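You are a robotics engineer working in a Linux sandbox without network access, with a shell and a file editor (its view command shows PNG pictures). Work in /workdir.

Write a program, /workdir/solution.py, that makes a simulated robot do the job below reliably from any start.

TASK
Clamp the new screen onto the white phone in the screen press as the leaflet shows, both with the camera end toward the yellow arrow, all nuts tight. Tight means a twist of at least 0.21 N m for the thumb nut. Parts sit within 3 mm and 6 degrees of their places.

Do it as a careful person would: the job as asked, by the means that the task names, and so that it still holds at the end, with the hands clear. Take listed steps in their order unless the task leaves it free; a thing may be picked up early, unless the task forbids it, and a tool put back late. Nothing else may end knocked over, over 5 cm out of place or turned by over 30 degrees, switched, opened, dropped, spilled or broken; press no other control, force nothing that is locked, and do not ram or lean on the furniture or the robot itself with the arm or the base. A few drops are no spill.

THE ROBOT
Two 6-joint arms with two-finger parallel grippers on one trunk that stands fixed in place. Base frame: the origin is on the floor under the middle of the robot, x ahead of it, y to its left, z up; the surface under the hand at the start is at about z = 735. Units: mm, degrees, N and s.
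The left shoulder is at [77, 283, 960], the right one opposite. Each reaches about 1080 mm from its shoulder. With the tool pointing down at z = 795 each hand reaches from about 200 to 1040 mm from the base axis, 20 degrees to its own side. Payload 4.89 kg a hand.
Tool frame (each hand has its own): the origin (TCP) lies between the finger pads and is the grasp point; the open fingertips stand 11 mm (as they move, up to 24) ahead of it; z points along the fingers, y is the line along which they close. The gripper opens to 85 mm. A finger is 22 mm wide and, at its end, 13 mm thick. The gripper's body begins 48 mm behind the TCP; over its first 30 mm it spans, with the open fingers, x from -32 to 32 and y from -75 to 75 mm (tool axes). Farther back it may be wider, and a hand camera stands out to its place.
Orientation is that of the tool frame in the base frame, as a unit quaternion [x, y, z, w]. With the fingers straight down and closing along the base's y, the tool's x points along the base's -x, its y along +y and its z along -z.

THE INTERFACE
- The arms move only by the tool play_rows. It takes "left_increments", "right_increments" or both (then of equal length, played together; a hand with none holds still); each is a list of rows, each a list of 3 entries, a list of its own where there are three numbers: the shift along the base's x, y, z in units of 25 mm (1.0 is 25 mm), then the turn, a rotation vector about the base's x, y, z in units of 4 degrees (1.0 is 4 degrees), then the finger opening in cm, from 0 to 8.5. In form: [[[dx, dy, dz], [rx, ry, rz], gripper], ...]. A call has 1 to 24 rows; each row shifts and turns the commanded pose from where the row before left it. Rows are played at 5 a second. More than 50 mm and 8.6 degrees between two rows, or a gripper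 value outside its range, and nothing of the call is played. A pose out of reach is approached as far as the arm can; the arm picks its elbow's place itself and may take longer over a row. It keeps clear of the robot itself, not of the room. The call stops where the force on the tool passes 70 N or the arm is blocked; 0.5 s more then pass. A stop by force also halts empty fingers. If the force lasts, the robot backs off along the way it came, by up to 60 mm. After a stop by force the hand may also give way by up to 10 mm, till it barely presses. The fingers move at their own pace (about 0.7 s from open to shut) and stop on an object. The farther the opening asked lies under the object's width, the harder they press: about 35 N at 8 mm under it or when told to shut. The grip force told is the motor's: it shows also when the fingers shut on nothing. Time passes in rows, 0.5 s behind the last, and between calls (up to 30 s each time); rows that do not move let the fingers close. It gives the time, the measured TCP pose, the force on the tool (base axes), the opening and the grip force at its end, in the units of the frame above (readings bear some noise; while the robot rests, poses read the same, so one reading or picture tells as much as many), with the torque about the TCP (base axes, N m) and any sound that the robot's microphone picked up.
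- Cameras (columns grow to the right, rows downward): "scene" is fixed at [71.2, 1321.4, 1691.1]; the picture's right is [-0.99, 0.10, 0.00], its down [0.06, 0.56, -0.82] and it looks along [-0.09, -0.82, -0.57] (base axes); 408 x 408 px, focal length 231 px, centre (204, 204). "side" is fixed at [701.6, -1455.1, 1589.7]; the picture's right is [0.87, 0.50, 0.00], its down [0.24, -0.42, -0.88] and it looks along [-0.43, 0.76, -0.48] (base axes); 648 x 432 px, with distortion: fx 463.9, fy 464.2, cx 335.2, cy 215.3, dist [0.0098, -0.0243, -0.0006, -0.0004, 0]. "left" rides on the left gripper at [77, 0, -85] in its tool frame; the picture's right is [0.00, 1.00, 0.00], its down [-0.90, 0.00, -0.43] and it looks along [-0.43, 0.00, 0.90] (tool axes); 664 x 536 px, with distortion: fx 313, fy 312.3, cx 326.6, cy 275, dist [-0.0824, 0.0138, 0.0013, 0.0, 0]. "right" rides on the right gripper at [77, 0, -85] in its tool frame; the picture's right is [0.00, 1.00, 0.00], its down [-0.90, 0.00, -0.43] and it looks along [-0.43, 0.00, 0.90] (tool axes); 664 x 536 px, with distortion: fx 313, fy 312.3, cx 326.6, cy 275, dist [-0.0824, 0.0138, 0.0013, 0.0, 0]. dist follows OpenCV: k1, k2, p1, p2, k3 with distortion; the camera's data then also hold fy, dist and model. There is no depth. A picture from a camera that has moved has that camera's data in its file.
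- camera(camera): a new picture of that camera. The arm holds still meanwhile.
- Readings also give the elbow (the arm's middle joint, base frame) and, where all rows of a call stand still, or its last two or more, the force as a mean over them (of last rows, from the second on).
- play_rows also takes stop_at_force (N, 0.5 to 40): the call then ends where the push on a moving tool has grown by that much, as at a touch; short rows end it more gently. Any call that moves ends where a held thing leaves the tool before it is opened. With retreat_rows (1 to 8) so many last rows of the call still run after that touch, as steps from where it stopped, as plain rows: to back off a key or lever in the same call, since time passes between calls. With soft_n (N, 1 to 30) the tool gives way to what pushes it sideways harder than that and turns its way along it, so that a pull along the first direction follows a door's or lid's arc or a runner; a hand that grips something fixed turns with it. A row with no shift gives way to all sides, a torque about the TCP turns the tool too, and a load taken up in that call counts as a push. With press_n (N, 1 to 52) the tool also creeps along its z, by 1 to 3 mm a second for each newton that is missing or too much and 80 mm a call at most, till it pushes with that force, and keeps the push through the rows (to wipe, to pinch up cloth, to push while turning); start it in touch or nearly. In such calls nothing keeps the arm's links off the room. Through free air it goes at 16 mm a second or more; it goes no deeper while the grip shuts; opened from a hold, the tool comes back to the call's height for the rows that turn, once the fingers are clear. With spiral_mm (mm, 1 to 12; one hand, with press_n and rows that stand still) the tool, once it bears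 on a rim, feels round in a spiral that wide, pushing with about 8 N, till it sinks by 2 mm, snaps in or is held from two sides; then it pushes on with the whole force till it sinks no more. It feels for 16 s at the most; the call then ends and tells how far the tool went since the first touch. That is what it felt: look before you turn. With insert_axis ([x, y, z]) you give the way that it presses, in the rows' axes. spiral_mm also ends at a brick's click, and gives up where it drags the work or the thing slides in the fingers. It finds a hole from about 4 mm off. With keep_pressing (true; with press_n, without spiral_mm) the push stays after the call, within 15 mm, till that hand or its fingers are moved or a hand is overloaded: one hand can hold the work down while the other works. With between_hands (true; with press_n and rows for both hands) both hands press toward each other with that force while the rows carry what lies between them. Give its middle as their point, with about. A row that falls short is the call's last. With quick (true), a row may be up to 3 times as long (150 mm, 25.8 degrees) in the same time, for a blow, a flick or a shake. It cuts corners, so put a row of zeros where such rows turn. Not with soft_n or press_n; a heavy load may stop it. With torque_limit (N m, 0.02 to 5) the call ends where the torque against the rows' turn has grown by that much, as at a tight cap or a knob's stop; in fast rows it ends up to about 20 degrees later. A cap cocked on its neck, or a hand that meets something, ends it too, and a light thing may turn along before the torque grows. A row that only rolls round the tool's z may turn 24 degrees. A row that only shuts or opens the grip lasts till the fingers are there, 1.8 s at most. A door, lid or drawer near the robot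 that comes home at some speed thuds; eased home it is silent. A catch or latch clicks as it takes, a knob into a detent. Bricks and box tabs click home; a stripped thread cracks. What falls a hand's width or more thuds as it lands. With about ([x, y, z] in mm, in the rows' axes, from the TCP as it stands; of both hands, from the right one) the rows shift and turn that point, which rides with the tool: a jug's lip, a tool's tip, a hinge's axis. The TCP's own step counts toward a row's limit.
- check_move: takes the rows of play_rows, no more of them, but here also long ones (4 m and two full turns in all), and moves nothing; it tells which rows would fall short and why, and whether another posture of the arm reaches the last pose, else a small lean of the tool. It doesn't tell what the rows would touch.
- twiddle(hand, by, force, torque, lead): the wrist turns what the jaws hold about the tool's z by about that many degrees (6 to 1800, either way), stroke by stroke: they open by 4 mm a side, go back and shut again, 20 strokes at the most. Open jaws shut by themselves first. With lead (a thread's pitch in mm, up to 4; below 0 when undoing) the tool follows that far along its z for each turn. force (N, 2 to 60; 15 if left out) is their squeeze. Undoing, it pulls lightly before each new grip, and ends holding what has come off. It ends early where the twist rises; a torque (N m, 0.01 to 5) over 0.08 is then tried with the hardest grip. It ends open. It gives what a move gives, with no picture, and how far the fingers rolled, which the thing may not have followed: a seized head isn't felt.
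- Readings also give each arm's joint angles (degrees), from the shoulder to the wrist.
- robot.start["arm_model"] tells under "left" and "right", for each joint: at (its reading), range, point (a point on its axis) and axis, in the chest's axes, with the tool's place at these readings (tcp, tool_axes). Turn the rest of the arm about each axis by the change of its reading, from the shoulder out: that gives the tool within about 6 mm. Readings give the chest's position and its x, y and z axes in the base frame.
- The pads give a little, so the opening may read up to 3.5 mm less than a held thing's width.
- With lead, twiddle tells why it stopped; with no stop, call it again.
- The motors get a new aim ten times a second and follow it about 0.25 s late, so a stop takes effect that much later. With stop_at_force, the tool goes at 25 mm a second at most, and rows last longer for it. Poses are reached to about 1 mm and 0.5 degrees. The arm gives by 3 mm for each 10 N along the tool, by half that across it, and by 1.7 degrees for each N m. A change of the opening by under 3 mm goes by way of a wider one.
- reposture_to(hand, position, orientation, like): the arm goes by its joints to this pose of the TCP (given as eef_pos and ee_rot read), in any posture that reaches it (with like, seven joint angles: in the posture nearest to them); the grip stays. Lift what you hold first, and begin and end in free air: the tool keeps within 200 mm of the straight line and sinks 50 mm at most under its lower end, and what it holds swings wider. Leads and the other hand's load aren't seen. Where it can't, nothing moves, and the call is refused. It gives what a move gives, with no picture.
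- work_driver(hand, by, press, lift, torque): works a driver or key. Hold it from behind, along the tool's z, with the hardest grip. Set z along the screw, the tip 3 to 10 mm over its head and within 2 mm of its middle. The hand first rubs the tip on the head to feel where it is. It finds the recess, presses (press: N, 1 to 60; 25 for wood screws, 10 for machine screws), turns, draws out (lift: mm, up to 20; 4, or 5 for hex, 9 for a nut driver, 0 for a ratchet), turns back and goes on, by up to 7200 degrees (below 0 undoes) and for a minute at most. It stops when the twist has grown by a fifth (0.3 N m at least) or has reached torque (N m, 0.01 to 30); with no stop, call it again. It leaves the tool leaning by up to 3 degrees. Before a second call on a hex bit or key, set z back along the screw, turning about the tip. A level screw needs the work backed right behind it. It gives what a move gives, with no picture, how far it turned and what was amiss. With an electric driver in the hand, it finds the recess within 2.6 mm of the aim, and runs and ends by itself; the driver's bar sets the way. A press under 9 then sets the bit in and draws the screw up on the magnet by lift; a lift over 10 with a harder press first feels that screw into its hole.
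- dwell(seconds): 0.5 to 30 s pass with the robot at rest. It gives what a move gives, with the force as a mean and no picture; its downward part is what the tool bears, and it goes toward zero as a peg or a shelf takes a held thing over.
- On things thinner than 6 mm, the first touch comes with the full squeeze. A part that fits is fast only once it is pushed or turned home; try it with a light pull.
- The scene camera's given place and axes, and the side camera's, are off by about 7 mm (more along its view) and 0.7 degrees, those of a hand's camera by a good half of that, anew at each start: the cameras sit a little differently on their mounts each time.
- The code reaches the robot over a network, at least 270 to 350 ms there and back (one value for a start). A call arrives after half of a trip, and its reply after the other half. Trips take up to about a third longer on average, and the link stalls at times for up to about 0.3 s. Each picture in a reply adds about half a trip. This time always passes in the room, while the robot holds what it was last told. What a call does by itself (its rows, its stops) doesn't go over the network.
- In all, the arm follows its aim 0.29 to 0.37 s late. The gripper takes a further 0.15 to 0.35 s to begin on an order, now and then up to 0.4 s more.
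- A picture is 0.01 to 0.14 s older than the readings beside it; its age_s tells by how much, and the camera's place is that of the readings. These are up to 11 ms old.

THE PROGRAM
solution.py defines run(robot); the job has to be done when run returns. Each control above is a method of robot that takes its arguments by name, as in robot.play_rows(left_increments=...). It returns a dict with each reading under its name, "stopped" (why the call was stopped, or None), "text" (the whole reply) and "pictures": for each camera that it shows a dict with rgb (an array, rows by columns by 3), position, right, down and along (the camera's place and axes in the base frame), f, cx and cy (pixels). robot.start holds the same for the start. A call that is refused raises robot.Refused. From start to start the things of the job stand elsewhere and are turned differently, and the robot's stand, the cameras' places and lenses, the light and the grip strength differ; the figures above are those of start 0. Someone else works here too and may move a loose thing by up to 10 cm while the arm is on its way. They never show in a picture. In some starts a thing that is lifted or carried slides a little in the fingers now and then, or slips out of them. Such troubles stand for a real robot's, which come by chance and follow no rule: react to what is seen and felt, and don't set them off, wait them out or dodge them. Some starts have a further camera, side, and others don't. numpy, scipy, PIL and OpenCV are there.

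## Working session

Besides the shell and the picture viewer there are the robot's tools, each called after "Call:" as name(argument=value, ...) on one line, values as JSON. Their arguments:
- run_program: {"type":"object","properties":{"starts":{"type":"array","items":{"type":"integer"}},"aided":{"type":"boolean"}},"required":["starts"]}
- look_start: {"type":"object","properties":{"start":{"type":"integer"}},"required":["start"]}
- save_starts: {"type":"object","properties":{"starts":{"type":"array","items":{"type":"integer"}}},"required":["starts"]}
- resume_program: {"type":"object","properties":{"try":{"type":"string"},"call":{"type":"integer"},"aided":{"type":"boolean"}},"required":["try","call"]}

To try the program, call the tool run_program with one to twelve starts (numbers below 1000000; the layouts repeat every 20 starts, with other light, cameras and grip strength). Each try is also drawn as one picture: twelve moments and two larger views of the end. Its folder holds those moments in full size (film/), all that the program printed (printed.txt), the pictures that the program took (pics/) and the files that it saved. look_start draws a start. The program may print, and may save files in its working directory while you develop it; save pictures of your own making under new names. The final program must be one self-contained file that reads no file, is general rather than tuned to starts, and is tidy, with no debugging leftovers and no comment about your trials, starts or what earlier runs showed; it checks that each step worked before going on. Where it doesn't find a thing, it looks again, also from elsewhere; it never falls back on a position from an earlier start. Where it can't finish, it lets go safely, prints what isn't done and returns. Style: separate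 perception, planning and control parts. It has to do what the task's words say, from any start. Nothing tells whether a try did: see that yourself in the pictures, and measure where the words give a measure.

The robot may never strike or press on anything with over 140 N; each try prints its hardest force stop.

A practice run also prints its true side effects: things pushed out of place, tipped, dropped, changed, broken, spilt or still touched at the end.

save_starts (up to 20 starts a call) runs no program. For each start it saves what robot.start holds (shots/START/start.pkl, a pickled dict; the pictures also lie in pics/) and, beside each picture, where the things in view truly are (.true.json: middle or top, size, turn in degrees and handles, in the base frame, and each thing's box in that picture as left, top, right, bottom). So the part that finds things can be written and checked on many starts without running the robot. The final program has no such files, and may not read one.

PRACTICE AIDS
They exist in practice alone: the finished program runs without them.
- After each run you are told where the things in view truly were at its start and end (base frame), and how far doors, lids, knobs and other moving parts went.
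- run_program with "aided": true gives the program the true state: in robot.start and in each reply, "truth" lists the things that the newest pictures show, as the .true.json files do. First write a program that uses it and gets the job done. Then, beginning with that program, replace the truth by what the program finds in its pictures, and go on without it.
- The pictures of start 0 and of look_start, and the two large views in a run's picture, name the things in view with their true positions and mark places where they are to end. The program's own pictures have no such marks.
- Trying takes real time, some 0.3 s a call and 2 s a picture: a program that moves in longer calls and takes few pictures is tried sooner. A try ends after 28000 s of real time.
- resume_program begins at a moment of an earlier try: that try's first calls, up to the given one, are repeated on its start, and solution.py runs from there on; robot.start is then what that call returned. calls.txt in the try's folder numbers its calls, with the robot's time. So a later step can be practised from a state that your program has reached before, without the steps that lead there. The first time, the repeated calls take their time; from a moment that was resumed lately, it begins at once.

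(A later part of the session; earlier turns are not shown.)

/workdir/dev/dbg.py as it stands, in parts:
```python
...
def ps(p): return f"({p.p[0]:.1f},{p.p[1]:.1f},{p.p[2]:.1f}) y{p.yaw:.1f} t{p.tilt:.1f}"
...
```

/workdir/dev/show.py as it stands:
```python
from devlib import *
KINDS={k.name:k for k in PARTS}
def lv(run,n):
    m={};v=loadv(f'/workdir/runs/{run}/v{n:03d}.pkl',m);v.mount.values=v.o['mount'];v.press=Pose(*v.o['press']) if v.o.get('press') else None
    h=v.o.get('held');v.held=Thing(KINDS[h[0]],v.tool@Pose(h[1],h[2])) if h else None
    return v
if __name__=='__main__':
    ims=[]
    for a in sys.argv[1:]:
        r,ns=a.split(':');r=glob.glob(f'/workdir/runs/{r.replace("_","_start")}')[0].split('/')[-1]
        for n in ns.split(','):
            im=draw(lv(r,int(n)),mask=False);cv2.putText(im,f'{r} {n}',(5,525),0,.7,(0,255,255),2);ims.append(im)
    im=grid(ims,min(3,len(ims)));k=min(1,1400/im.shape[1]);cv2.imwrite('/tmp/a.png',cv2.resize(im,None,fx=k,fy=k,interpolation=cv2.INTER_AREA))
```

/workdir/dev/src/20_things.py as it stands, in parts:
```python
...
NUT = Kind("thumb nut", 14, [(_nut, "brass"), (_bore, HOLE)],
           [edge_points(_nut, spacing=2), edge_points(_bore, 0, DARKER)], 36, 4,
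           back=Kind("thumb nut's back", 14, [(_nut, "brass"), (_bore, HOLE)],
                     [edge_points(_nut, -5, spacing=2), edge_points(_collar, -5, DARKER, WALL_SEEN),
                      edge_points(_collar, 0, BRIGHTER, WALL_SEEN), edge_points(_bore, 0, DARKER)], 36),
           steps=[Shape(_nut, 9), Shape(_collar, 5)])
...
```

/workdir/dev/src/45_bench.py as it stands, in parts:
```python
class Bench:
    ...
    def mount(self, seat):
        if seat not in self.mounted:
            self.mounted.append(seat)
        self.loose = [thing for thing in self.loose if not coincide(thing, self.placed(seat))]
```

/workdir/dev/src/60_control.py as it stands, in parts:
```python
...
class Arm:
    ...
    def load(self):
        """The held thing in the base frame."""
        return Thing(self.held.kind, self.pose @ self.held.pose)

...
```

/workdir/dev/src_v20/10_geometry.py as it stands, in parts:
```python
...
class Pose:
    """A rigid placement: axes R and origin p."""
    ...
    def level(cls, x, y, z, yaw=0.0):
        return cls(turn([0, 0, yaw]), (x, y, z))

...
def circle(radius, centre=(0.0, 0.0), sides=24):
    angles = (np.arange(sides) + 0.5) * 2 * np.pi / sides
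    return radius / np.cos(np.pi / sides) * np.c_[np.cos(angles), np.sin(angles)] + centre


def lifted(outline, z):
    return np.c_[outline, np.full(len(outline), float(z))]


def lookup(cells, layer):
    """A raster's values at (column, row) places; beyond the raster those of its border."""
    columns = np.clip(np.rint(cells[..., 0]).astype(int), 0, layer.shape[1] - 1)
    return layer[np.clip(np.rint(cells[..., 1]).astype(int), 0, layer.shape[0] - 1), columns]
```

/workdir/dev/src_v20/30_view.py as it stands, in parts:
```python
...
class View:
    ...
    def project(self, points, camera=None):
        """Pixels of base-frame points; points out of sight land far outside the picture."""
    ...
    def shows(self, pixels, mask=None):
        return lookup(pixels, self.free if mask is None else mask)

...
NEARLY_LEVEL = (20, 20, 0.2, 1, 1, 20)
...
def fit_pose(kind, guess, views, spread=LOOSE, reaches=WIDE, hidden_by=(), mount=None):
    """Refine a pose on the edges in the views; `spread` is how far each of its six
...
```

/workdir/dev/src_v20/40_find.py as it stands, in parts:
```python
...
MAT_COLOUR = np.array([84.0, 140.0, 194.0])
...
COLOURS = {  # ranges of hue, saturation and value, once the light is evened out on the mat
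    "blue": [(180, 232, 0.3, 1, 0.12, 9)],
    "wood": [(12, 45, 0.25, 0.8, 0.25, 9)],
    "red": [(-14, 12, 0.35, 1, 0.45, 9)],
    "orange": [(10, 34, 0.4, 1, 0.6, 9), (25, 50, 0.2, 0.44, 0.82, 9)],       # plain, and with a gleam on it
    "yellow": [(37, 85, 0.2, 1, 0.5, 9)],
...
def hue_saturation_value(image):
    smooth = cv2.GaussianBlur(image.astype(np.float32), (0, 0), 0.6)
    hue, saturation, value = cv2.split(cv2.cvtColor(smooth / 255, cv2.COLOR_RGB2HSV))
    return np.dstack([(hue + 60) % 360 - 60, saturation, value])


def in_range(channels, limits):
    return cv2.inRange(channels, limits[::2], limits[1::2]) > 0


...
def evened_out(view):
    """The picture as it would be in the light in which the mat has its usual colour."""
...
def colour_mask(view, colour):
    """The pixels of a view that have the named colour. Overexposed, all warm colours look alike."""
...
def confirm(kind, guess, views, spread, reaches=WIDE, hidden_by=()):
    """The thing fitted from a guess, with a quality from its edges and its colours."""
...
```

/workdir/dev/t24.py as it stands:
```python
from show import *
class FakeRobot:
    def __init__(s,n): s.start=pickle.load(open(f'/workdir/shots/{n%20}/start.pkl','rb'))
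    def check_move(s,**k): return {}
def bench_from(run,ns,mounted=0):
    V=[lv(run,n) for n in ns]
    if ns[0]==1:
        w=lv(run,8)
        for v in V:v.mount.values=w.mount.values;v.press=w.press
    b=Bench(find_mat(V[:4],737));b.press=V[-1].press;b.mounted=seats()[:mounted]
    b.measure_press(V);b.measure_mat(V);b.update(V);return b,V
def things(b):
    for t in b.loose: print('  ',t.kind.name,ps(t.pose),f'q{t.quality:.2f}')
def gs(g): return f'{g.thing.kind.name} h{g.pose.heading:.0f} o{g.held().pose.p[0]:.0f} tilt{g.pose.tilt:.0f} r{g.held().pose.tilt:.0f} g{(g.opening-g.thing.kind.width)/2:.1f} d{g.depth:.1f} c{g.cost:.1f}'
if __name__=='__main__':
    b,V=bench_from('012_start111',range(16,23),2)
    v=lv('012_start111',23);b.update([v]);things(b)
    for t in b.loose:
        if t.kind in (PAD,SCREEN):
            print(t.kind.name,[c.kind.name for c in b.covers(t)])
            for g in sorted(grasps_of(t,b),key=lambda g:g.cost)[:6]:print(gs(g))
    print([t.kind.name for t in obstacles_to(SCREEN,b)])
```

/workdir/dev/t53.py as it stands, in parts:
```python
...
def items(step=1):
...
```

```bash
cd /workdir/runs; grep -n "hardest" 027_*/log.txt | cut -c1-400; for d in 027_*; do echo "$d: $(grep GAVE $d/log.txt | awk '{printf "%s ",$2}')"; done; grep -A3 -B6 SETBACK 027_start148/log.txt | cut -c1-260
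```

```text
027_start158/log.txt:100:  [picked] #263 t=537.2 (325.1,262.3,770.1) y178.9 t0.2 F[-0.3 -0.4  0. ] w=20.0 g=19.6  ['stops so far: 1, the hardest at 70 N']
027_start158/log.txt:102:  [pushed [ 0.68  0.95 -0.51]] #269 t=550.2 (361.8,59.7,802.5) y92.4 t0.3 F[-5.3  0.6  7.7] w=20.0 g=19.9  ['stops so far: 1, the hardest at 70 N']
027_start158/log.txt:108:  [down dz=[ 0.71  0.77 -0.26]] #280 t=573.5 (275.6,165.3,761.1) y135.0 t0.6 F[-0.8 -0.2  0. ] w=31.7 g=0.1  ['stops so far: 1, the hardest at 70 N']
027_start158/log.txt:109:  [picked] #282 t=577.3 (275.8,164.2,771.1) y135.3 t0.1 F[ 0.2  0.4 -0.2] w=17.9 g=20.5  ['stops so far: 1, the hardest at 70 N']
027_start158/log.txt:112:  [pushed [-0.35 -0.75 -0.89]] #292 t=594.6 (290.2,9.7,810.3) y122.1 t0.2 F[-0.8  1.3  7. ] w=17.9 g=19.9  ['stops so far: 1, the hardest at 70 N']
027_start158/log.txt:118:  [down dz=[ 0.16  0.34 -0.26]] #304 t=618.3 (440.2,197.0,761.1) y150.1 t0.1 F[ 0.6  0.1 -0.1] w=31.0 g=0.1  ['stops so far: 1, the hardest at 70 N']
027_start158/log.txt:119:  [picked] #306 t=622.0 (440.5,195.8,771.0) y150.1 t0.4 F[-0.8 -0.1  0.2] w=18.8 g=18.9  ['stops so far: 1, the hardest at 70 N']
027_start158/log.txt:121:  [pushed [-0.08 -0.4  -0.95]] #311 t=631.7 (359.1,104.2,810.4) y137.2 t0.2 F[-1.6  1.3  4.5] w=18.8 g=18.8  ['stops so far: 1, the hardest at 70 N']
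027_start158/log.txt:127:  [down dz=[ 0.5   0.21 -0.36]] #322 t=653.1 (538.5,-11.8,761.2) y105.0 t0.2 F[-0.3 -0.1  0.4] w=30.7 g=0.0  ['stops so far: 1, the hardest at 70 N']
027_start158/log.txt:128:  [picked] #324 t=656.9 (538.4,-11.6,769.8) y105.0 t0.3 F[-0.1 -0.3 -0.2] w=18.8 g=19.6  ['stops so far: 1, the hardest at 70 N']
027_start158/log.txt:131:  [pushed [-0.75 -0.45 -1.18]] #334 t=674.8 (286.0,102.2,810.2) y122.5 t0.3 F[-0.7  0.9  4.2] w=18.8 g=20.2  ['stops so far: 1, the hardest at 70 N']
027_start158/log.txt:137:  [down dz=[-0.43  0.43 -0.06]] #345 t=696.3 (590.2,273.7,760.9) y135.0 t0.3 F[-0.3 -0.2 -0.1] w=31.0 g=0.0  ['stops so far: 1, the hardest at 70 N']
027_start158/log.txt:138:  [picked] #347 t=700.3 (590.0,272.2,770.4) y135.0 t0.2 F[-0.2  0.3 -0.4] w=20.1 g=21.9  ['stops so far: 1, the hardest at 70 N']
027_start158/log.txt:140:  [pushed [ 0.75 -1.02  0.15]] #353 t=712.8 (363.2,11.6,811.2) y122.4 t0.1 F[-1.2  0.4  8.9] w=18.5 g=18.9  ['stops so far: 1, the hardest at 70 N']
027_start158/log.txt:146:  [down dz=[ 0.74  0.11 -0.15]] #366 t=737.6 (344.0,-181.5,760.6) y118.7 t0.1 F[-0.4  0.3 -0.5] w=39.0 g=0.0  ['stops so far: 1, the hardest at 70 N']
027_start158/log.txt:147:  [picked] #368 t=741.6 (343.9,-182.4,770.1) y118.7 t0.1 F[-0.6 -0.4 -0.6] w=26.1 g=24.5  ['stops so far: 1, the hardest at 70 N']
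027_start158/log.txt:150:  [  touch10 left 8.4] #376 t=754.5 (290.8,10.4,829.1) y111.6 t0.4 F[-1.   1.6 -0.5] w=26.1 g=24.3 stopped in row 7 (left hand): the force on the tool changed  ['stops so far: 1, the hardest at 70 N']
027_start158/log.txt:151:  [pushed [-0.23  0.23  5.86]] #376 t=754.5 (290.8,10.4,829.1) y111.6 t0.4 F[-1.   1.6 -0.5] w=26.1 g=24.3 stopped in row 7 (left hand): the force on the tool changed  ['stops so far: 1, the hardest at 70 N']
027_start158/log.txt:152:  [twiddle 1541 0.08 T[0.02, 0.03, -0.01]] #377 t=820.4 (290.8,10.0,827.0) y-17.5 t0.6 F[ 0.1  0.  -0.1] w=39.4 g=0.2  ['stops so far: 1, the hardest at 70 N', 'fingers rolled: 1030.0', 'strokes: 7']
027_start158/log.txt:153:  [twiddle 511 0.08 T[-0.01, 0.0, -0.02]] #378 t=861.0 (291.3,10.5,825.8) y12.2 t1.0 F[ 0.5 -0.2  0.5] w=39.4 g=0.1  ['stops so far: 1, the hardest at 70 N', 'fingers rolled: 511.0', 'strokes: 4']
027_start158/log.txt:159:  [down dz=[-0.36  0.05 -0.45]] #389 t=883.7 (249.6,-62.1,760.9) y174.4 t0.2 F[-0.4 -0.5  0.2] w=39.4 g=0.1  ['stops so far: 1, the hardest at 70 N']
027_start158/log.txt:160:  [picked] #391 t=887.6 (249.3,-61.9,769.5) y174.4 t0.2 F[-0.2  0.5 -0.2] w=27.6 g=23.4  ['stops so far: 1, the hardest at 70 N']
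027_start158/log.txt:162:  [  touch10 left 8.7] #398 t=899.4 (358.5,105.3,829.1) y146.6 t0.1 F[-0.1 -0.3  0.7] w=27.6 g=23.1 stopped in row 8 (left hand): the force on the tool changed  ['stops so far: 1, the hardest at 70 N']
027_start158/log.txt:163:  [pushed [-0.07  0.    6.19]] #398 t=899.4 (358.5,105.3,829.1) y146.6 t0.1 F[-0.1 -0.3  0.7] w=27.6 g=23.1 stopped in row 8 (left hand): the force on the tool changed  ['stops so far: 1, the hardest at 70 N']
027_start158/log.txt:164:  [twiddle 1541 0.08 T[0.01, 0.03, -0.01]] #399 t=966.1 (359.5,105.4,826.7) y-3.1 t0.9 F[ 0.4 -0.7 -0.7] w=41.2 g=0.0  ['stops so far: 1, the hardest at 70 N', 'fingers rolled: 1050.0', 'strokes: 7']
027_start158/log.txt:165:  [twiddle 491 0.08 T[0.03, 0.01, 0.01]] #400 t=1007.4 (359.2,105.5,825.0) y46.3 t1.5 F[ 0.4  0.  -0.2] w=41.2 g=0.0  ['stops so far: 1, the hardest at 70 N', 'fingers rolled: 491.0', 'strokes: 4']
027_start158/log.txt:171:  [down dz=[ 0.3  -0.33 -0.05]] #413 t=1030.2 (470.1,-178.3,760.5) y106.4 t0.0 F[ 0.  -0.6  0.7] w=38.6 g=0.1  ['stops so far: 1, the hardest at 70 N']
027_start158/log.txt:172:  [picked] #415 t=1033.9 (470.7,-178.6,770.2) y106.0 t0.3 F[ 0.7  0.  -1. ] w=28.0 g=23.6  ['stops so far: 1, the hardest at 70 N']
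027_start158/log.txt:174:  [  touch10 left 8.4] #420 t=1043.3 (286.9,101.5,828.9) y109.8 t0.1 F[0.3 0.6 0.3] w=28.0 g=23.5 stopped in row 7 (left hand): the force on the tool changed  ['stops so far: 1, the hardest at 70 N']
027_start158/log.txt:175:  [pushed [-0.42  0.41  5.94]] #420 t=1043.3 (286.9,101.5,828.9) y109.8 t0.1 F[0.3 0.6 0.3] w=28.0 g=23.5 stopped in row 7 (left hand): the force on the tool changed  ['stops so far: 1, the hardest at 70 N']
027_start158/log.txt:176:  [twiddle 1541 0.08 T[0.01, 0.02, -0.02]] #421 t=1109.5 (287.0,102.1,827.1) y-9.6 t0.8 F[ 0.4 -0.4  0.1] w=41.8 g=0.0  ['stops so far: 1, the hardest at 70 N', 'fingers rolled: 1020.0', 'strokes: 7']
027_start158/log.txt:177:  [twiddle 521 0.08 T[0.02, 0.0, -0.02]] #422 t=1151.0 (287.0,102.2,825.1) y9.9 t0.9 F[ 0.9 -0.2  0.5] w=41.8 g=0.0  ['stops so far: 1, the hardest at 70 N', 'fingers rolled: 521.0', 'strokes: 4']
027_start158/log.txt:184:  [TAKE STOCK] #445 t=1188.5 (320.0,23.4,904.3) y-100.0 t20.1 F[-0.1 -0.1  0.3] w=85.2 g=0.0  ['stops so far: 1, the hardest at 70 N']
027_start158/log.txt:192:  [TAKE STOCK] #487 t=1269.5 (319.9,21.6,904.7) y-100.3 t20.1 F[0.4 0.5 0.5] w=85.2 g=0.1  ['stops so far: 1, the hardest at 70 N']
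027_start158/log.txt:203:  [down dz=[-0.69 -1.32  0.23]] #541 t=1386.2 (411.1,-169.4,762.7) y77.9 t30.1 F[1.1 0.4 1.1] w=38.5 g=0.1  ['stops so far: 1, the hardest at 70 N']
027_start158/log.txt:205:  [TAKE STOCK] #543 t=1390.7 (411.3,-169.2,762.6) y77.9 t30.2 F[-0.8 -0.4  0.3] w=38.8 g=0.0  ['stops so far: 1, the hardest at 70 N']
027_start158/log.txt:214:  [TAKE STOCK] #591 t=1482.3 (689.1,-32.0,857.6) y179.9 t22.8 F[-0.7 -0.4  1.7] w=38.7 g=0.1  ['stops so far: 1, the hardest at 70 N']
027_start158/log.txt:222:  [TAKE STOCK] #634 t=1558.7 (319.0,23.5,904.4) y-99.7 t20.1 F[-0.4  0.3 -0.5] w=85.3 g=0.1  ['stops so far: 1, the hardest at 70 N']
027_start158/log.txt:230:  [TAKE STOCK] #676 t=1639.0 (319.8,24.6,904.2) y-100.1 t19.9 F[-0.3  0.  -0.7] w=85.3 g=0.1  ['stops so far: 1, the hardest at 70 N']
027_start158/log.txt:238:  [TAKE STOCK] #718 t=1719.7 (319.1,22.7,904.3) y-100.0 t20.1 F[-0.1 -0.7 -0.8] w=85.3 g=0.0  ['stops so far: 1, the hardest at 70 N']
027_start144: 2.54 2.28 2.44 2.66 -0.15 0.00 -0.01 -0.11 
027_start145: 2.19 0.62 2.32 2.49 -0.59 -2.21 -0.21 0.20 
027_start147: 2.57 1.41 2.38 2.56 -0.17 0.00 -0.21 -0.09 
027_start148: 2.62 1.80 1.49 2.17 -0.29 -0.16 0.03 0.17 
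027_start149: 2.61 2.10 2.33 3.03 -0.77 -0.15 -0.21 -0.60 
027_start150: 2.47 2.10 2.36 2.19 -0.28 -0.72 0.00 0.02 
027_start152: 2.64 2.17 2.44 2.66 0.07 0.00 0.05 0.11 
027_start154: 2.55 2.15 2.09 2.17 -0.25 0.10 0.02 -0.09 
027_start155: 2.53 1.63 2.35 2.18 0.09 0.00 0.00 -0.18 
027_start156: 2.71 1.23 2.04 2.61 -0.11 0.14 0.01 -0.08 
027_start157: 2.73 2.12 2.43 2.64 0.00 0.00 -0.00 -0.45 
027_start158: 
    check_move: left hand would fall short: row 9, 10 (row 9: the arm would meet the robot's body; short by 44.0 mm and 0.0 de
    check_move: left hand would fall short: row 7, 8 (row 7: the arm would meet the robot's body; short by 47.0 mm and 0.0 deg
  Grasp cross bar (228.6,219.5,744.4) y84.3 t0.3 q1.00 h-96 [-6.21  0.   17.62] tilt15 open32 depth6.9 cost9.1
    settle n=5 [-0.34 -0.37  0.74]
  [down dz=[ 0.26 -0.48  0.52]] #273 t=509.3 (228.3,221.4,762.6) y84.6 t15.0 F[-0.4  0.2  0.2] w=32.1 g=0.0  
  [  touch12 left -9.7] #275 t=512.5 (227.6,221.0,763.3) y84.5 t15.0 F[ 1.  -0.3  0.3] w=20.0 g=22.9 stopped in row 1 (left hand): the force on the tool changed  
!! SETBACK #276 pic49 q[0.87, 1.0, 1.0, 0.95] the cross bar does not come up
  [TAKE STOCK] #276 t=514.7 (228.5,221.0,763.4) y84.6 t15.1 F[-0.6 -0.1  0.3] w=31.9 g=0.1  
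  survey left pic56 press (321.8,-13.1,750.4) y-176.5 t0.0 mount [ 4.23 -3.16 -9.46 -0.06 -0.46 -0.28] unexpl 0
      thumb  (392.4,-209.9,750.4) y13.8 t0.7 q0.99; thumb  (249.0,-119.0,750.4) y-9.5 t0.9 q0.98; cross  (228.0,219.1,744.4) y84.6 t0.3 q0.98; thumb  (316.7,-211.2,750.4) y2.1 t0.9 q0.96; buffer (234.5,118.9,748.4) y0.2 t0.8 q0.94; thumb  (343.4,-139.7,750.4) 
```

```bash
cd /workdir/dev; sed -n 84,100p ../runs/027_start158/log.txt | cut -c1-330; python show.py 027_158:68,69,70,71,72,104
```

```text
  [pushed [ 0.12 -0.59 -0.96]] #212 t=435.8 (289.3,55.2,802.4) y92.6 t0.2 F[-0.6  1.9  7.6] w=20.2 g=21.1  
  seat pic35 q0.99 (0.6,0.0,-0.1) y0.2 t0.1
== fit_part cross bar #215 t=440.5
  hover pic36 cross bar (393.3,260.6,744.0) y-2.0 t0.8 h-2 tilt0 Grasp c3.6
    glance pic36 n=8
  Grasp cross bar (393.6,260.6,744.0) y-2.4 t0.8 q1.00 h-2 [ 0.    0.   16.81] tilt0 open32 depth7.5 cost0.6
  [down dz=[0.67 0.87 0.3 ]] #224 t=459.2 (393.0,261.5,760.5) y177.7 t0.3 F[0.5 0.3 0.4] w=32.1 g=0.1  
!! SETBACK #226 pic36 q[0.96, 1.0, 0.42, 0.18] the fingers did not close on the cross bar
  [TAKE STOCK] #226 t=463.5 (393.3,261.5,760.3) y177.7 t0.2 F[ 0.2 -0.1  0.5] w=32.1 g=0.1  
  silhouette thumb nut (43.6,-26.0,11.4) y52.4 t61.9 down=True q0.00 -> None
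  survey left pic43 press (324.7,57.0,750.0) y-177.6 t0.0 mount [ 3.09 -5.66  5.66 -0.33  0.07 -0.4 ] unexpl 24
      cross  (324.9,262.5,744.0) y-1.1 t0.4 q1.00; buffer (439.9,196.3,748.0) y0.1 t0.5 q0.97; thumb  (249.8,-62.0,750.0) y-5.7 t1.4 q0.96; thumb  (344.2,-182.4,750.0) y10.6 t0.7 q0.96; thumb  (470.3,-178.9,750.0) y-1.9 t1.3 q0.95; buffer (589.4,272.9,748.0) y0.1 t0.5 q0.95; buffer (275.7,163.8,748.1) y0.2 t0.3 q0.94; buffer (53
  hover pic44 cross bar (324.9,262.5,744.0) y-1.1 t0.4 h-1 tilt0 Grasp c0.6
    glance pic44 n=8
  Grasp cross bar (325.2,262.6,744.0) y-1.0 t0.4 q1.00 h-1 [ 0.    0.   16.81] tilt0 open32 depth7.5 cost0.6
  [down dz=[-0.36  0.89  0.41]] #260 t=532.4 (325.6,263.5,760.4) y178.9 t0.2 F[-0.5  0.8  0.2] w=32.1 g=0.1  
  [picked] #263 t=537.2 (325.1,262.3,770.1) y178.9 t0.2 F[-0.3 -0.4  0. ] w=20.0 g=19.6  ['stops so far: 1, the hardest at 70 N']
```

View /tmp/a.png

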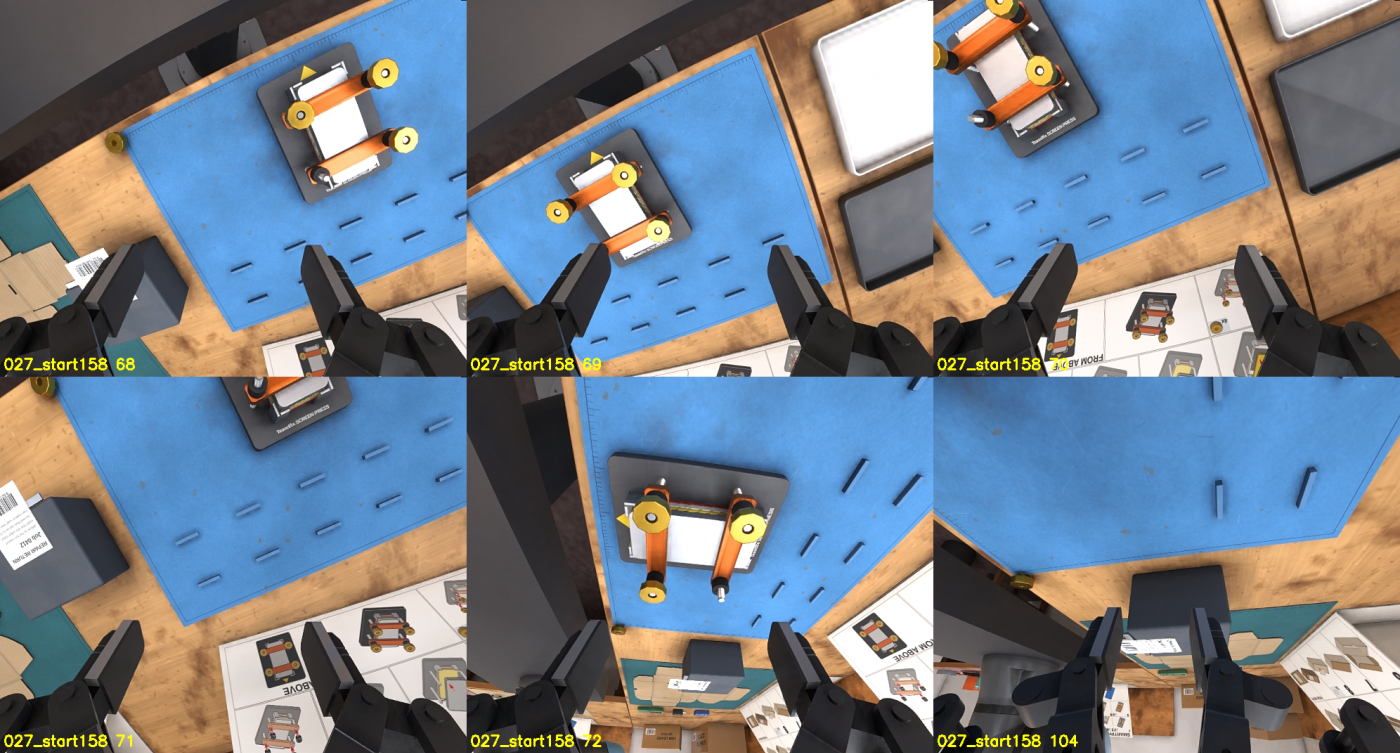

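```bash
cd /workdir/dev; sed -n 259,266p ../runs/027_start158/calls.txt | cut -c1-300; cat > t66.py <<'E'
from t24 import *
P=np.array([224,-202,751.]);ims=[]
for run,ns in ('027_start158',(1,4,68,71,104,75,82,89)),:
  for n in ns:
    v=lv(run,n)
    if n<8: v.mount.values=lv(run,8).mount.values
    px=v.project(P)
    if not v.shows(px): continue
    ring=v.project(lifted(circle(9),0)+P);hsv=hue_saturation_value(evened_out(v))
    print(n,px.round(),np.median(lookup(ring,hsv),0),lookup(ring,colour_mask(v,'brass')).mean())
    r=confirm(NUT,Pose.level(*P),[v],NEARLY_LEVEL);f=fit_pose(NUT,Pose.level(*P),[v],NEARLY_LEVEL);print('   ',ps(r.pose),round(r.quality,2),round(f.quality,2))
    im=cv2.copyMakeBorder(v.image.astype(np.uint8)[...,::-1],40,40,40,40,0);x,y=px.astype(int);ims.append(cv2.resize(im[y:y+80,x:x+80],(240,240),interpolation=cv2.INTER_CUBIC))
cv2.imwrite('/tmp/a.png',np.hstack(ims))
E
python t66.py; ls -d ../runs/*start{18,38,58,78,98,118,138}
```

```text
259 531.0 s play_rows
260 532.4 s play_rows
261 534.4 s play_rows
262 535.5 s play_rows
263 537.2 s play_rows
264 537.8 s check_move
265 541.6 s play_rows
266 542.0 s camera
1 [180.  50.] [39.83  0.76  0.47] 0.20833333333333334
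    (224.6,-203.1,751.0) yaw 6.4 tilt 0.4 0.13 0.68
68 [163. 202.] [40.47  0.75  0.44] 0.125
    (224.3,-203.6,751.0) yaw 8.0 tilt 0.4 0.0 0.72
71 [56.  4.] [38.29  0.78  0.41] 0.041666666666666664
    (225.2,-203.7,751.0) yaw 8.5 tilt 0.2 0.08 0.69
104 [122. 296.] [35.9   0.66  0.26] 0.125
    (226.1,-199.7,751.0) yaw -6.8 tilt 0.2 0.07 0.6
75 [176.  98.] [39.92  0.77  0.45] 0.25
    (224.2,-203.3,751.0) yaw 4.8 tilt 0.4 0.15 0.7
82 [248.  12.] [40.13  0.75  0.48] 0.25
    (224.2,-204.2,751.0) yaw 9.9 tilt 0.2 0.14 0.72
89 [164. 202.] [41.17  0.74  0.43] 0.08333333333333333
    (223.9,-203.4,751.0) yaw 9.1 tilt 0.4 0.09 0.73
../runs/009_start58
../runs/010_start78
../runs/016_start118
../runs/023_start138ls: cannot access '../runs/*start18': No such file or directory
ls: cannot access '../runs/*start38': No such file or directory
ls: cannot access '../runs/*start98': No such file or directory
```

View /tmp/a.png

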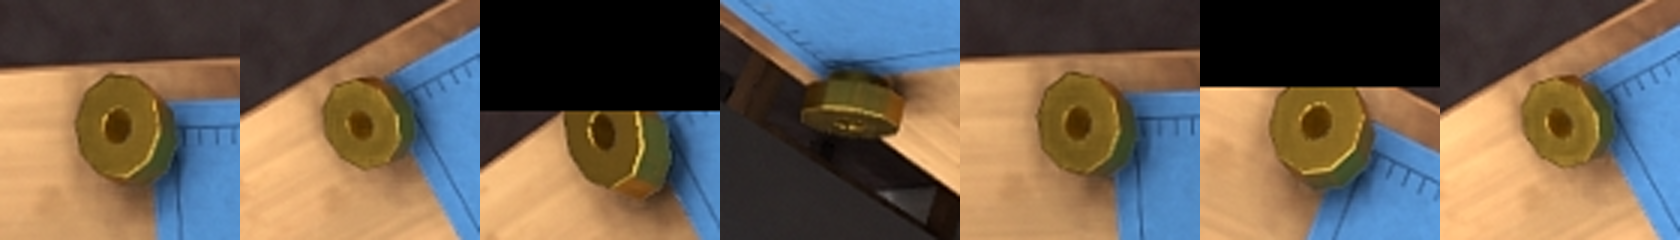

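```bash
cd /workdir/dev; grep -n '"brass"' src_v19/40_find.py src_v17/40_find.py src_v16/40_find.py; ls -t t*.py | head -12 | tr '\n' ' '; for f in t57 t58 t59 t60 t61; do echo "--- $f"; head -c 900 $f.py; done; cat devlib.py | head -50
```

```text
src_v19/40_find.py:43:    "brass": [(35, 100, 0.2, 1, 0.55, 9), (*ANY_HUE, 0, 0.25, 0.72, 9)],
src_v17/40_find.py:43:    "brass": [(35, 100, 0.2, 1, 0.55, 9), (*ANY_HUE, 0, 0.25, 0.72, 9)],
src_v16/40_find.py:43:    "brass": [(35, 100, 0.2, 1, 0.55, 9), (*ANY_HUE, 0, 0.25, 0.72, 9)],
t66.py t65.py t64.py t63.py t62.py t61.py t60.py t59.py t58.py t57.py t56.py t55.py --- t57
from t24 import *
run='023_start143'
b,V=bench_from(run,range(61,68),6);things(b)
v=lv(run,40);b.press=v.press;b.mounted=seats()[:5]
S=seats()
for k in 5,6:
    r=b.seen_in(S[k],[v]);print(k,r and r.quality, colour_score(BAR,b.placed(S[k]).pose,[v],b.stud_bodies()))
b.mounted=seats()[:5];b.press=V[-1].press
for k in 5,6:
    r=b.seen_in(S[k],V);print(k,r and r.quality)
ims=[]
for v in (lv(run,40),V[1]):
    ims.append(draw(v,mask=False))
    o=np.zeros_like(ims[-1])
    for n,c in dict(blue=(200,90,0),pale=(255,255,255),grey=(120,120,120),red=(0,0,255),yellow=(0,255,255),orange=(0,140,255),green=(0,200,0)).items(): o[colour_mask(v,n)]=c
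    ims.append(o)
cv2.imwrite('/tmp/a.png',grid(ims,2))
--- t58
from t24 import *
run='023_start143'
b,V=bench_from(run,range(61,68),6);things(b);print(b.unexplained.sum())
t=min(b.of_kind(NUT),key=lambda t:t.quality)
ims=[]
for v in V:
    if share_in_sight(t,v)>.25:
        print(v.name,fit_pose(NUT,t.pose,[v],STEADY,NARROW).quality,[colour_share(c,t.pose.apply(lifted(p,0)),[v],[v.free]) for p,c,w in NUT.patches])
        c=v.project(t.pose.p);x,y=np.clip(c,40,[620,495]).astype(int)
        ims.append(draw(v,k=4,crop=(x-40,y-40,x+40,y+40)))
cv2.imwrite('/tmp/a.png',grid(ims,len(ims)))
--- t59
from devlib import *
import collections
C=[c for c in pickle.load(open('/tmp/C.pkl','rb')) if c[2]=='thumb nut']
def hsv(x):
    h,s,v=cv2.split(cv2.cvtColor(x[None].astype(np.float32)/255,cv2.COLOR_RGB2HSV));return np.dstack([(h+60)%360-60,s,v])
def masks(x,m,R):
    gain=MAT_COLOUR/np.median(m,0);ok=m[m.max(1)<245]
    if len(ok)>10: tint=MAT_COLOUR/np.median(ok,0);gain=tint*gain[1]/tint[1]
    e=x*gain;ch=hsv(e);return np.any([in_range(ch,l) for l in R],0)[0]|(x[:,0]>245)&(e[:,2]<0.9*e[:,1])&(x[:,1]>170)
B=COLOURS['brass']
for name,RR in dict(old=B,v42=[(35,100,.2,1,.42,9),B[1]],v42p=[(35,100,.2,1,.42,9),(-60,300,0,.25,.62,9)]).items():
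  R=collections.defaultdict(list)
  for run,k,n,m,P in C:
    for g in 1,200,220:
        f=1 if g==1 else g/np.median(m[:,1]);mm=np.clip(m*f,0,255);sh=[]
        for col,w,x in P:
            s=masks(np.clip(x*f,0,255),mm,RR).mean();sh.append(s if w>0--- t60
from t24 import *
import os
def both(V,p,tag):
    studs=[s.body() for s in standing_on(V[-1].press,STUD,STUDS)]
    g=Pose.level(p[0],p[1],751)
    f=confirm_loose(NUT,g,V,studs);k=confirm_loose(NUT.back,f.pose.levelled().at_height(751),V,studs)
    print(tag,f'face {ps(f.pose)} q{f.quality:.2f} | back {ps(k.pose)} q{k.quality:.2f}');return f,k
ims=[]
for run,groups,p in [('023_start136',[range(59,66),[72]],(359.3,-120.1)),('023_start136',[range(74,81),[81],[74],[76],[80]],(482.3,-35.1)),('023_start136',[range(83,90),[90]],(477.2,-40.8)),('022_start4',[range(115,122),[122]],None),('022_start8',[range(132,139),[139]],None)]:
    for ns in groups:
        ns=[n for n in ns if os.path.exists(f'/workdir/runs/{run}/v{n:03d}.pkl')]
        if not ns: print('no',run);continue
        V=[lv(run,n) for n in ns]
        q=p or V[-1].press.apply([106,12,0] if run[-1]=='4' else [-27,110,0])
       --- t61
from t24 import *
import os
sets=[]
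for run,groups,p in [('023_start136',[range(59,66),[72]],(359.3,-120.1)),('023_start136',[range(74,81),[81],[74],[76],[80]],(482.3,-35.1)),('023_start136',[range(83,90),[90]],(477.2,-40.8)),('022_start4',[range(115,122),[122]],None),('022_start8',[range(132,139)],None)]:
    for ns in groups:
        V=[lv(run,n) for n in ns];q=p or V[-1].press.apply([106,12,0] if run[-1]=='4' else [-27,110,0]);sets.append((V,q))
def test(name,edges):
    K=Kind('b',14,NUT.paint,[edge_points(NUT.outline,-5,spacing=2),edge_points(NUT.paint[1][0],0,DARKER)]+edges,36);out=[]
    for V,p in sets:
        studs=[s.body() for s in standing_on(V[-1].press,STUD,STUDS)]
        f=confirm_loose(NUT,Pose.level(p[0],p[1],751),V,studs);out.append(confirm_loose(K,f.pose.levelled().at_height(751),V,studs).quality)
    print(name,np.array(out))
test('none',[])
for r in 7.5,8,8.5,9:
  import glob,pickle,json,sys,time
for _f in sorted(glob.glob('/workdir/dev/src/[1-9]*.py')): exec(compile(open(_f).read(),_f,'exec'))
np.set_printoptions(precision=2,suppress=True,linewidth=170)
def loadv(f,mounts):
    o=pickle.load(open(f,'rb'));h=list(o['pictures'])[0];p=o['pictures'][h]
    tool=Pose(Rotation.from_quat(o[h+'_ee_rot']).as_matrix(),o[h+'_eef_pos'])
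    if h not in mounts: mounts[h]=Mount(p,tool)
    v=View(p,tool,o[h+'_grip_width'],mounts[h]);v.o=o;v.name=f.split('/')[-1];return v
def ps(p): return f"({p.p[0]:.1f},{p.p[1]:.1f},{p.p[2]:.1f}) yaw {p.yaw:.1f} tilt {p.tilt:.1f}"
def draw(v,items=(),k=1,crop=None,mask=True):
    im=np.clip(v.image[:,:,::-1],0,255).astype(np.uint8).copy()
    im=cv2.resize(im,None,fx=k,fy=k,interpolation=cv2.INTER_CUBIC)
    if mask:
        cs,_=cv2.findContours(cv2.resize(v.free.astype(np.uint8),None,fx=k,fy=k,interpolation=cv2.INTER_NEAREST),cv2.RETR_LIST,cv2.CHAIN_APPROX_NONE);cv2.drawContours(im,cs,-1,(255,0,255),1)
    for kind,pose in items:
        for a in v.project(pose.apply(kind.edges[:,:3])): cv2.circle(im,tuple(np.round((a+.5)*k-.5).astype(int)),1,(0,255,0),-1)
    if crop: im=im[int(crop[1]*k):int(crop[3]*k),int(crop[0]*k):int(crop[2]*k)]
    return im
def grid(L,n):
    L=list(L)
    while len(L)%n:L.append(np.zeros_like(L[0]))
    return np.vstack([np.hstack(L[i:i+n]) for i in range(0,len(L),n)])
NAMES={'screen press base':PRESS,'red rubber bed':BED,'white phone body':PHONE,'new screen':SCREEN,'yellow rubber pad':PAD,'pressure plate':PLATE,'cross bar':BAR,'rubber buffer':BUFFER,'thumb nut':NUT}
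def truth_pose(t):
    k=NAMES[t['name']];c=t['centre']
    return k,Pose.level(c[0],c[1],751 if k is PRESS else c[2]+k.height/2,t['yaw']+90)
def loadrun(d,cal=True):
    m={};V=[loadv(f,m) for f in sorted(glob.glob(d+'/v*.pkl'))];T=[]
    for v in V:
        for t in v.o['truth']:
            if t['name'] in NAMES and not any(u['name']==t['name'] and np.linalg.norm(np.subtract(u['centre'],t['centre']))<5 for u in T):T.append(t)
    T=[truth_pose(t) for t in T];press=[p for k,p in T if k is PRESS][0]
    if cal:press=fit_pose(PRESS,press,V[4:7],(20,20,10,.01,.01,10),(14,10)+WIDE,mount=V[0].mount).pose
    return V,T,press
RUNS=sorted(glob.glob('/workdir/runs/00[89]_*'))
```

```bash
cd /workdir/dev; cat collect2.py | head -40; ls -la /tmp/C.pkl; sed -n 12,30p t59.py; cat t64.py | head -30
```

```text
def aimpose(target,yaw,pitch,dist):
    R=downward(yaw,pitch);return Pose(R,np.array(target)-R@np.array([-0.25,0,0.968])*dist-R@[77,0,-85])
def run(robot):
    T=robot.start['truth'];arms={s:Arm(robot,s) for s in('left','right')};P=robot.start['pictures']
    mat,size=find_mat([View(P['scene'])]+[a.view_of(P[s]) for s,a in arms.items()],737)
    side='right' if mat.p[1]<=0 else 'left';sg=1 if side=='right' else -1
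    a=arms[side];o=arms['left' if side=='right' else 'right']
    o.move(Pose(downward(0),[450,sg*560,1080]));st(o,'parked')
    first=True
    for dx,dy in[(-95,-125),(-95,125),(95,125),(95,-125)]:
        R=downward(0,10);g=Pose(R,mat.apply([dx,dy*sg,310])-R@[77,0,-85])
        log('reach',a.reaches(g),ps(g))
        if first:a.move(g.at_height(a.aim.p[2]));first=False
        ok=a.move(g);st(a,f'survey {ok}');a.look();T=T+a.truth
    press=truths(T,PRESS)[0]
    for yaw,pitch,dist in[(-80,-20,240),(0,12,220),(80,-20,240)]:
        g=aimpose(press.p+[0,0,10],yaw,pitch,dist);log('reach',a.reaches(g),ps(g));ok=a.move(g);st(a,f'cal {ok}');a.look()
    rng=np.random.default_rng(int(abs(press.p[0]*7+press.p[1])))
    for kind in [SCREEN,PARTS[rng.integers(8)],[BUFFER,NUT][rng.integers(2)]]:
        L=truths(T,kind)
        if not L:continue
        g=min(L,key=lambda g:g.p[0]);yaw=wrap(g.yaw,180) if not kind.is_round else rng.uniform(-90,90)
        h=Pose(downward(yaw),[*g.p[:2],850]);log('reach',kind.name,a.reaches(h),ps(h))
        if not a.reaches(h):continue
        ok=a.move(a.aim.at_height(max(870,a.aim.p[2])),h.at_height(870),h,opening=kind.width+12);st(a,f'hover {ok}');a.look()
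        r=robot.check_move(**{side+'_increments':[a.row([0,0,-90])]});log(r['text'][:600])
    log(robot.check_move(**{side+'_increments':[a.row([0,0,-90]),a.row([130-a.aim.p[0],-a.aim.p[1],0])]}))
-rw-r--r-- 1 agent agent 11064218 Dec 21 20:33 /tmp/C.pkl
  R=collections.defaultdict(list)
  for run,k,n,m,P in C:
    for g in 1,200,220:
        f=1 if g==1 else g/np.median(m[:,1]);mm=np.clip(m*f,0,255);sh=[]
        for col,w,x in P:
            s=masks(np.clip(x*f,0,255),mm,RR).mean();sh.append(s if w>0 else 1+.7*w*s);R[g,f'nut patch {w}'].append(sh[-1])
        R[g,n].append(min(sh,default=0))
  print(name)
  for n in sorted({n for g,n in R}):
    print(f'{n:18}',*[f'| g{g} <.6: {(np.array(R[g,n])<.6).mean():.3f} <.42: {(np.array(R[g,n])<.42).mean():.3f}' for g in(1,200,220)])
from t48 import *
b,V=bench_from('023_start136',range(59,66),12)
b.loose=[t for t in b.loose if t.kind is not NUT or t.is_face_down];t=b.loose[0];print(ps(b.press.inverse()@t.upper_side))
T=Terrain(b,t);face=T.resting(t).pose
for pitch in 0,-15,15,30,-30:
    print(pitch,[[round(Grasp(t,face,T,a,0,0,pitch,gap).depth) for gap in (6,2.5,1.5)] for a in range(0,360,36)])
t.quality=.9
print([gs(p) for p in sorted(pushes_of(t,b),key=lambda p:p.cost)[:4]])
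```

```bash
cd /workdir/dev; cat > t67.py <<'E'
from t24 import *
import collections
C=[c for c in pickle.load(open('/tmp/C.pkl','rb')) if c[2]=='thumb nut']
def hsv(x):
    h,s,v=cv2.split(cv2.cvtColor(x[None].astype(np.float32)/255,cv2.COLOR_RGB2HSV));return np.dstack([(h+60)%360-60,s,v])
def ev(x,m):
    gain=MAT_COLOUR/np.median(m,0);ok=m[m.max(1)<245]
    if len(ok)>10: tint=MAT_COLOUR/np.median(ok,0);gain=tint*gain[1]/tint[1]
    return x*gain
def masks(x,m,R):
    e=ev(x,m);ch=hsv(e);return np.any([in_range(ch,l) for l in R],0)[0]|(x[:,0]>245)&(e[:,2]<0.9*e[:,1])&(x[:,1]>170)
F=np.array([np.median(hsv(ev(x,m))[0],0) for run,k,n,m,P in C for col,w,x in P if w>0]);print(len(F))
print('face pct',np.percentile(F,[0,.5,2,10,50],axis=0).T);print(F[np.argsort(F[:,2])[:14]].tolist().__repr__()[:0],F[np.argsort(F[:,2])[:14]])
B=COLOURS['brass']
for name,RR in dict(old=B,a=B+[(35,70,.6,1,.36,9)],b=B+[(35,70,.6,1,.3,9)],c=B+[(36,70,.6,.85,.33,9)]).items():
  R=collections.defaultdict(list)
  for run,k,n,m,P in C:
        sh=[]
        for col,w,x in P:
            s=masks(x,m,RR).mean();sh.append(s if w>0 else 1+.7*w*s);R[f'p{w}'].append(sh[-1])
        R['all'].append(min(sh,default=0))
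  print(name,*[f'| {n} <.7:{(np.array(R[n])<.7).mean():.3f} <.6:{(np.array(R[n])<.6).mean():.3f} <.42:{(np.array(R[n])<.42).mean():.3f}' for n in sorted(R)])
P=np.array([224,-203.4,751.])
for n in 68,75,89:
    v=lv('027_start158',n);h=hue_saturation_value(evened_out(v))
    for pts,c,w in NUT.patches: print(n,w,np.percentile(lookup(v.project(lifted(pts,0)+P),h),[10,50,90],axis=0).T.round(2).tolist())
E
python t67.py
```

```text
833
face pct [[38.09 38.38 39.53 41.74 46.89]
 [ 0.02  0.12  0.19  0.38  0.59]
 [ 0.36  0.53  0.63  0.76  0.97]]
 [[40.98  0.61  0.36]
 [44.39  0.59  0.38]
 [43.2   0.59  0.4 ]
 [41.03  0.67  0.5 ]
 [45.93  0.56  0.53]
 [40.59  0.72  0.55]
 [38.35  0.63  0.57]
 [41.7   0.72  0.58]
 [41.65  0.61  0.59]
 [39.16  0.61  0.6 ]
 [40.96  0.75  0.61]
 [38.15  0.7   0.61]
 [44.57  0.54  0.62]
 [39.22  0.66  0.62]]
old | all <.7:0.044 <.6:0.036 <.42:0.017 | p-0.4 <.7:0.000 <.6:0.000 <.42:0.000 | p-1.0 <.7:0.038 <.6:0.032 <.42:0.014 | p1.0 <.7:0.019 <.6:0.013 <.42:0.006
a | all <.7:0.154 <.6:0.113 <.42:0.046 | p-0.4 <.7:0.000 <.6:0.000 <.42:0.000 | p-1.0 <.7:0.157 <.6:0.114 <.42:0.044 | p1.0 <.7:0.014 <.6:0.011 <.42:0.005
b | all <.7:0.277 <.6:0.215 <.42:0.110 | p-0.4 <.7:0.000 <.6:0.000 <.42:0.000 | p-1.0 <.7:0.290 <.6:0.223 <.42:0.115 | p1.0 <.7:0.014 <.6:0.010 <.42:0.002
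c | all <.7:0.106 <.6:0.074 <.42:0.034 | p-0.4 <.7:0.000 <.6:0.000 <.42:0.000 | p-1.0 <.7:0.108 <.6:0.073 <.42:0.034 | p1.0 <.7:0.014 <.6:0.012 <.42:0.002
68 1.0 [[38.45, 40.47, 41.06], [0.71, 0.75, 0.76], [0.42, 0.44, 0.48]]
68 -1.0 [[34.51, 35.12, 35.94], [0.95, 0.99, 1.0], [0.28, 0.3, 0.33]]
68 -0.4 [[26.87, 30.29, 211.62], [0.34, 0.51, 0.54], [0.26, 0.6, 0.78]]
75 1.0 [[39.29, 39.86, 40.36], [0.73, 0.76, 0.78], [0.44, 0.46, 0.51]]
75 -1.0 [[34.07, 34.67, 35.32], [0.96, 0.99, 1.0], [0.28, 0.29, 0.32]]
75 -0.4 [[24.39, 29.65, 211.56], [0.38, 0.52, 0.56], [0.29, 0.6, 0.81]]
89 1.0 [[39.44, 41.01, 41.52], [0.7, 0.73, 0.76], [0.42, 0.45, 0.5]]
89 -1.0 [[34.72, 35.4, 36.15], [0.94, 0.99, 1.0], [0.27, 0.29, 0.31]]
89 -0.4 [[26.96, 30.39, 211.48], [0.4, 0.5, 0.55], [0.26, 0.59, 0.77]]
```

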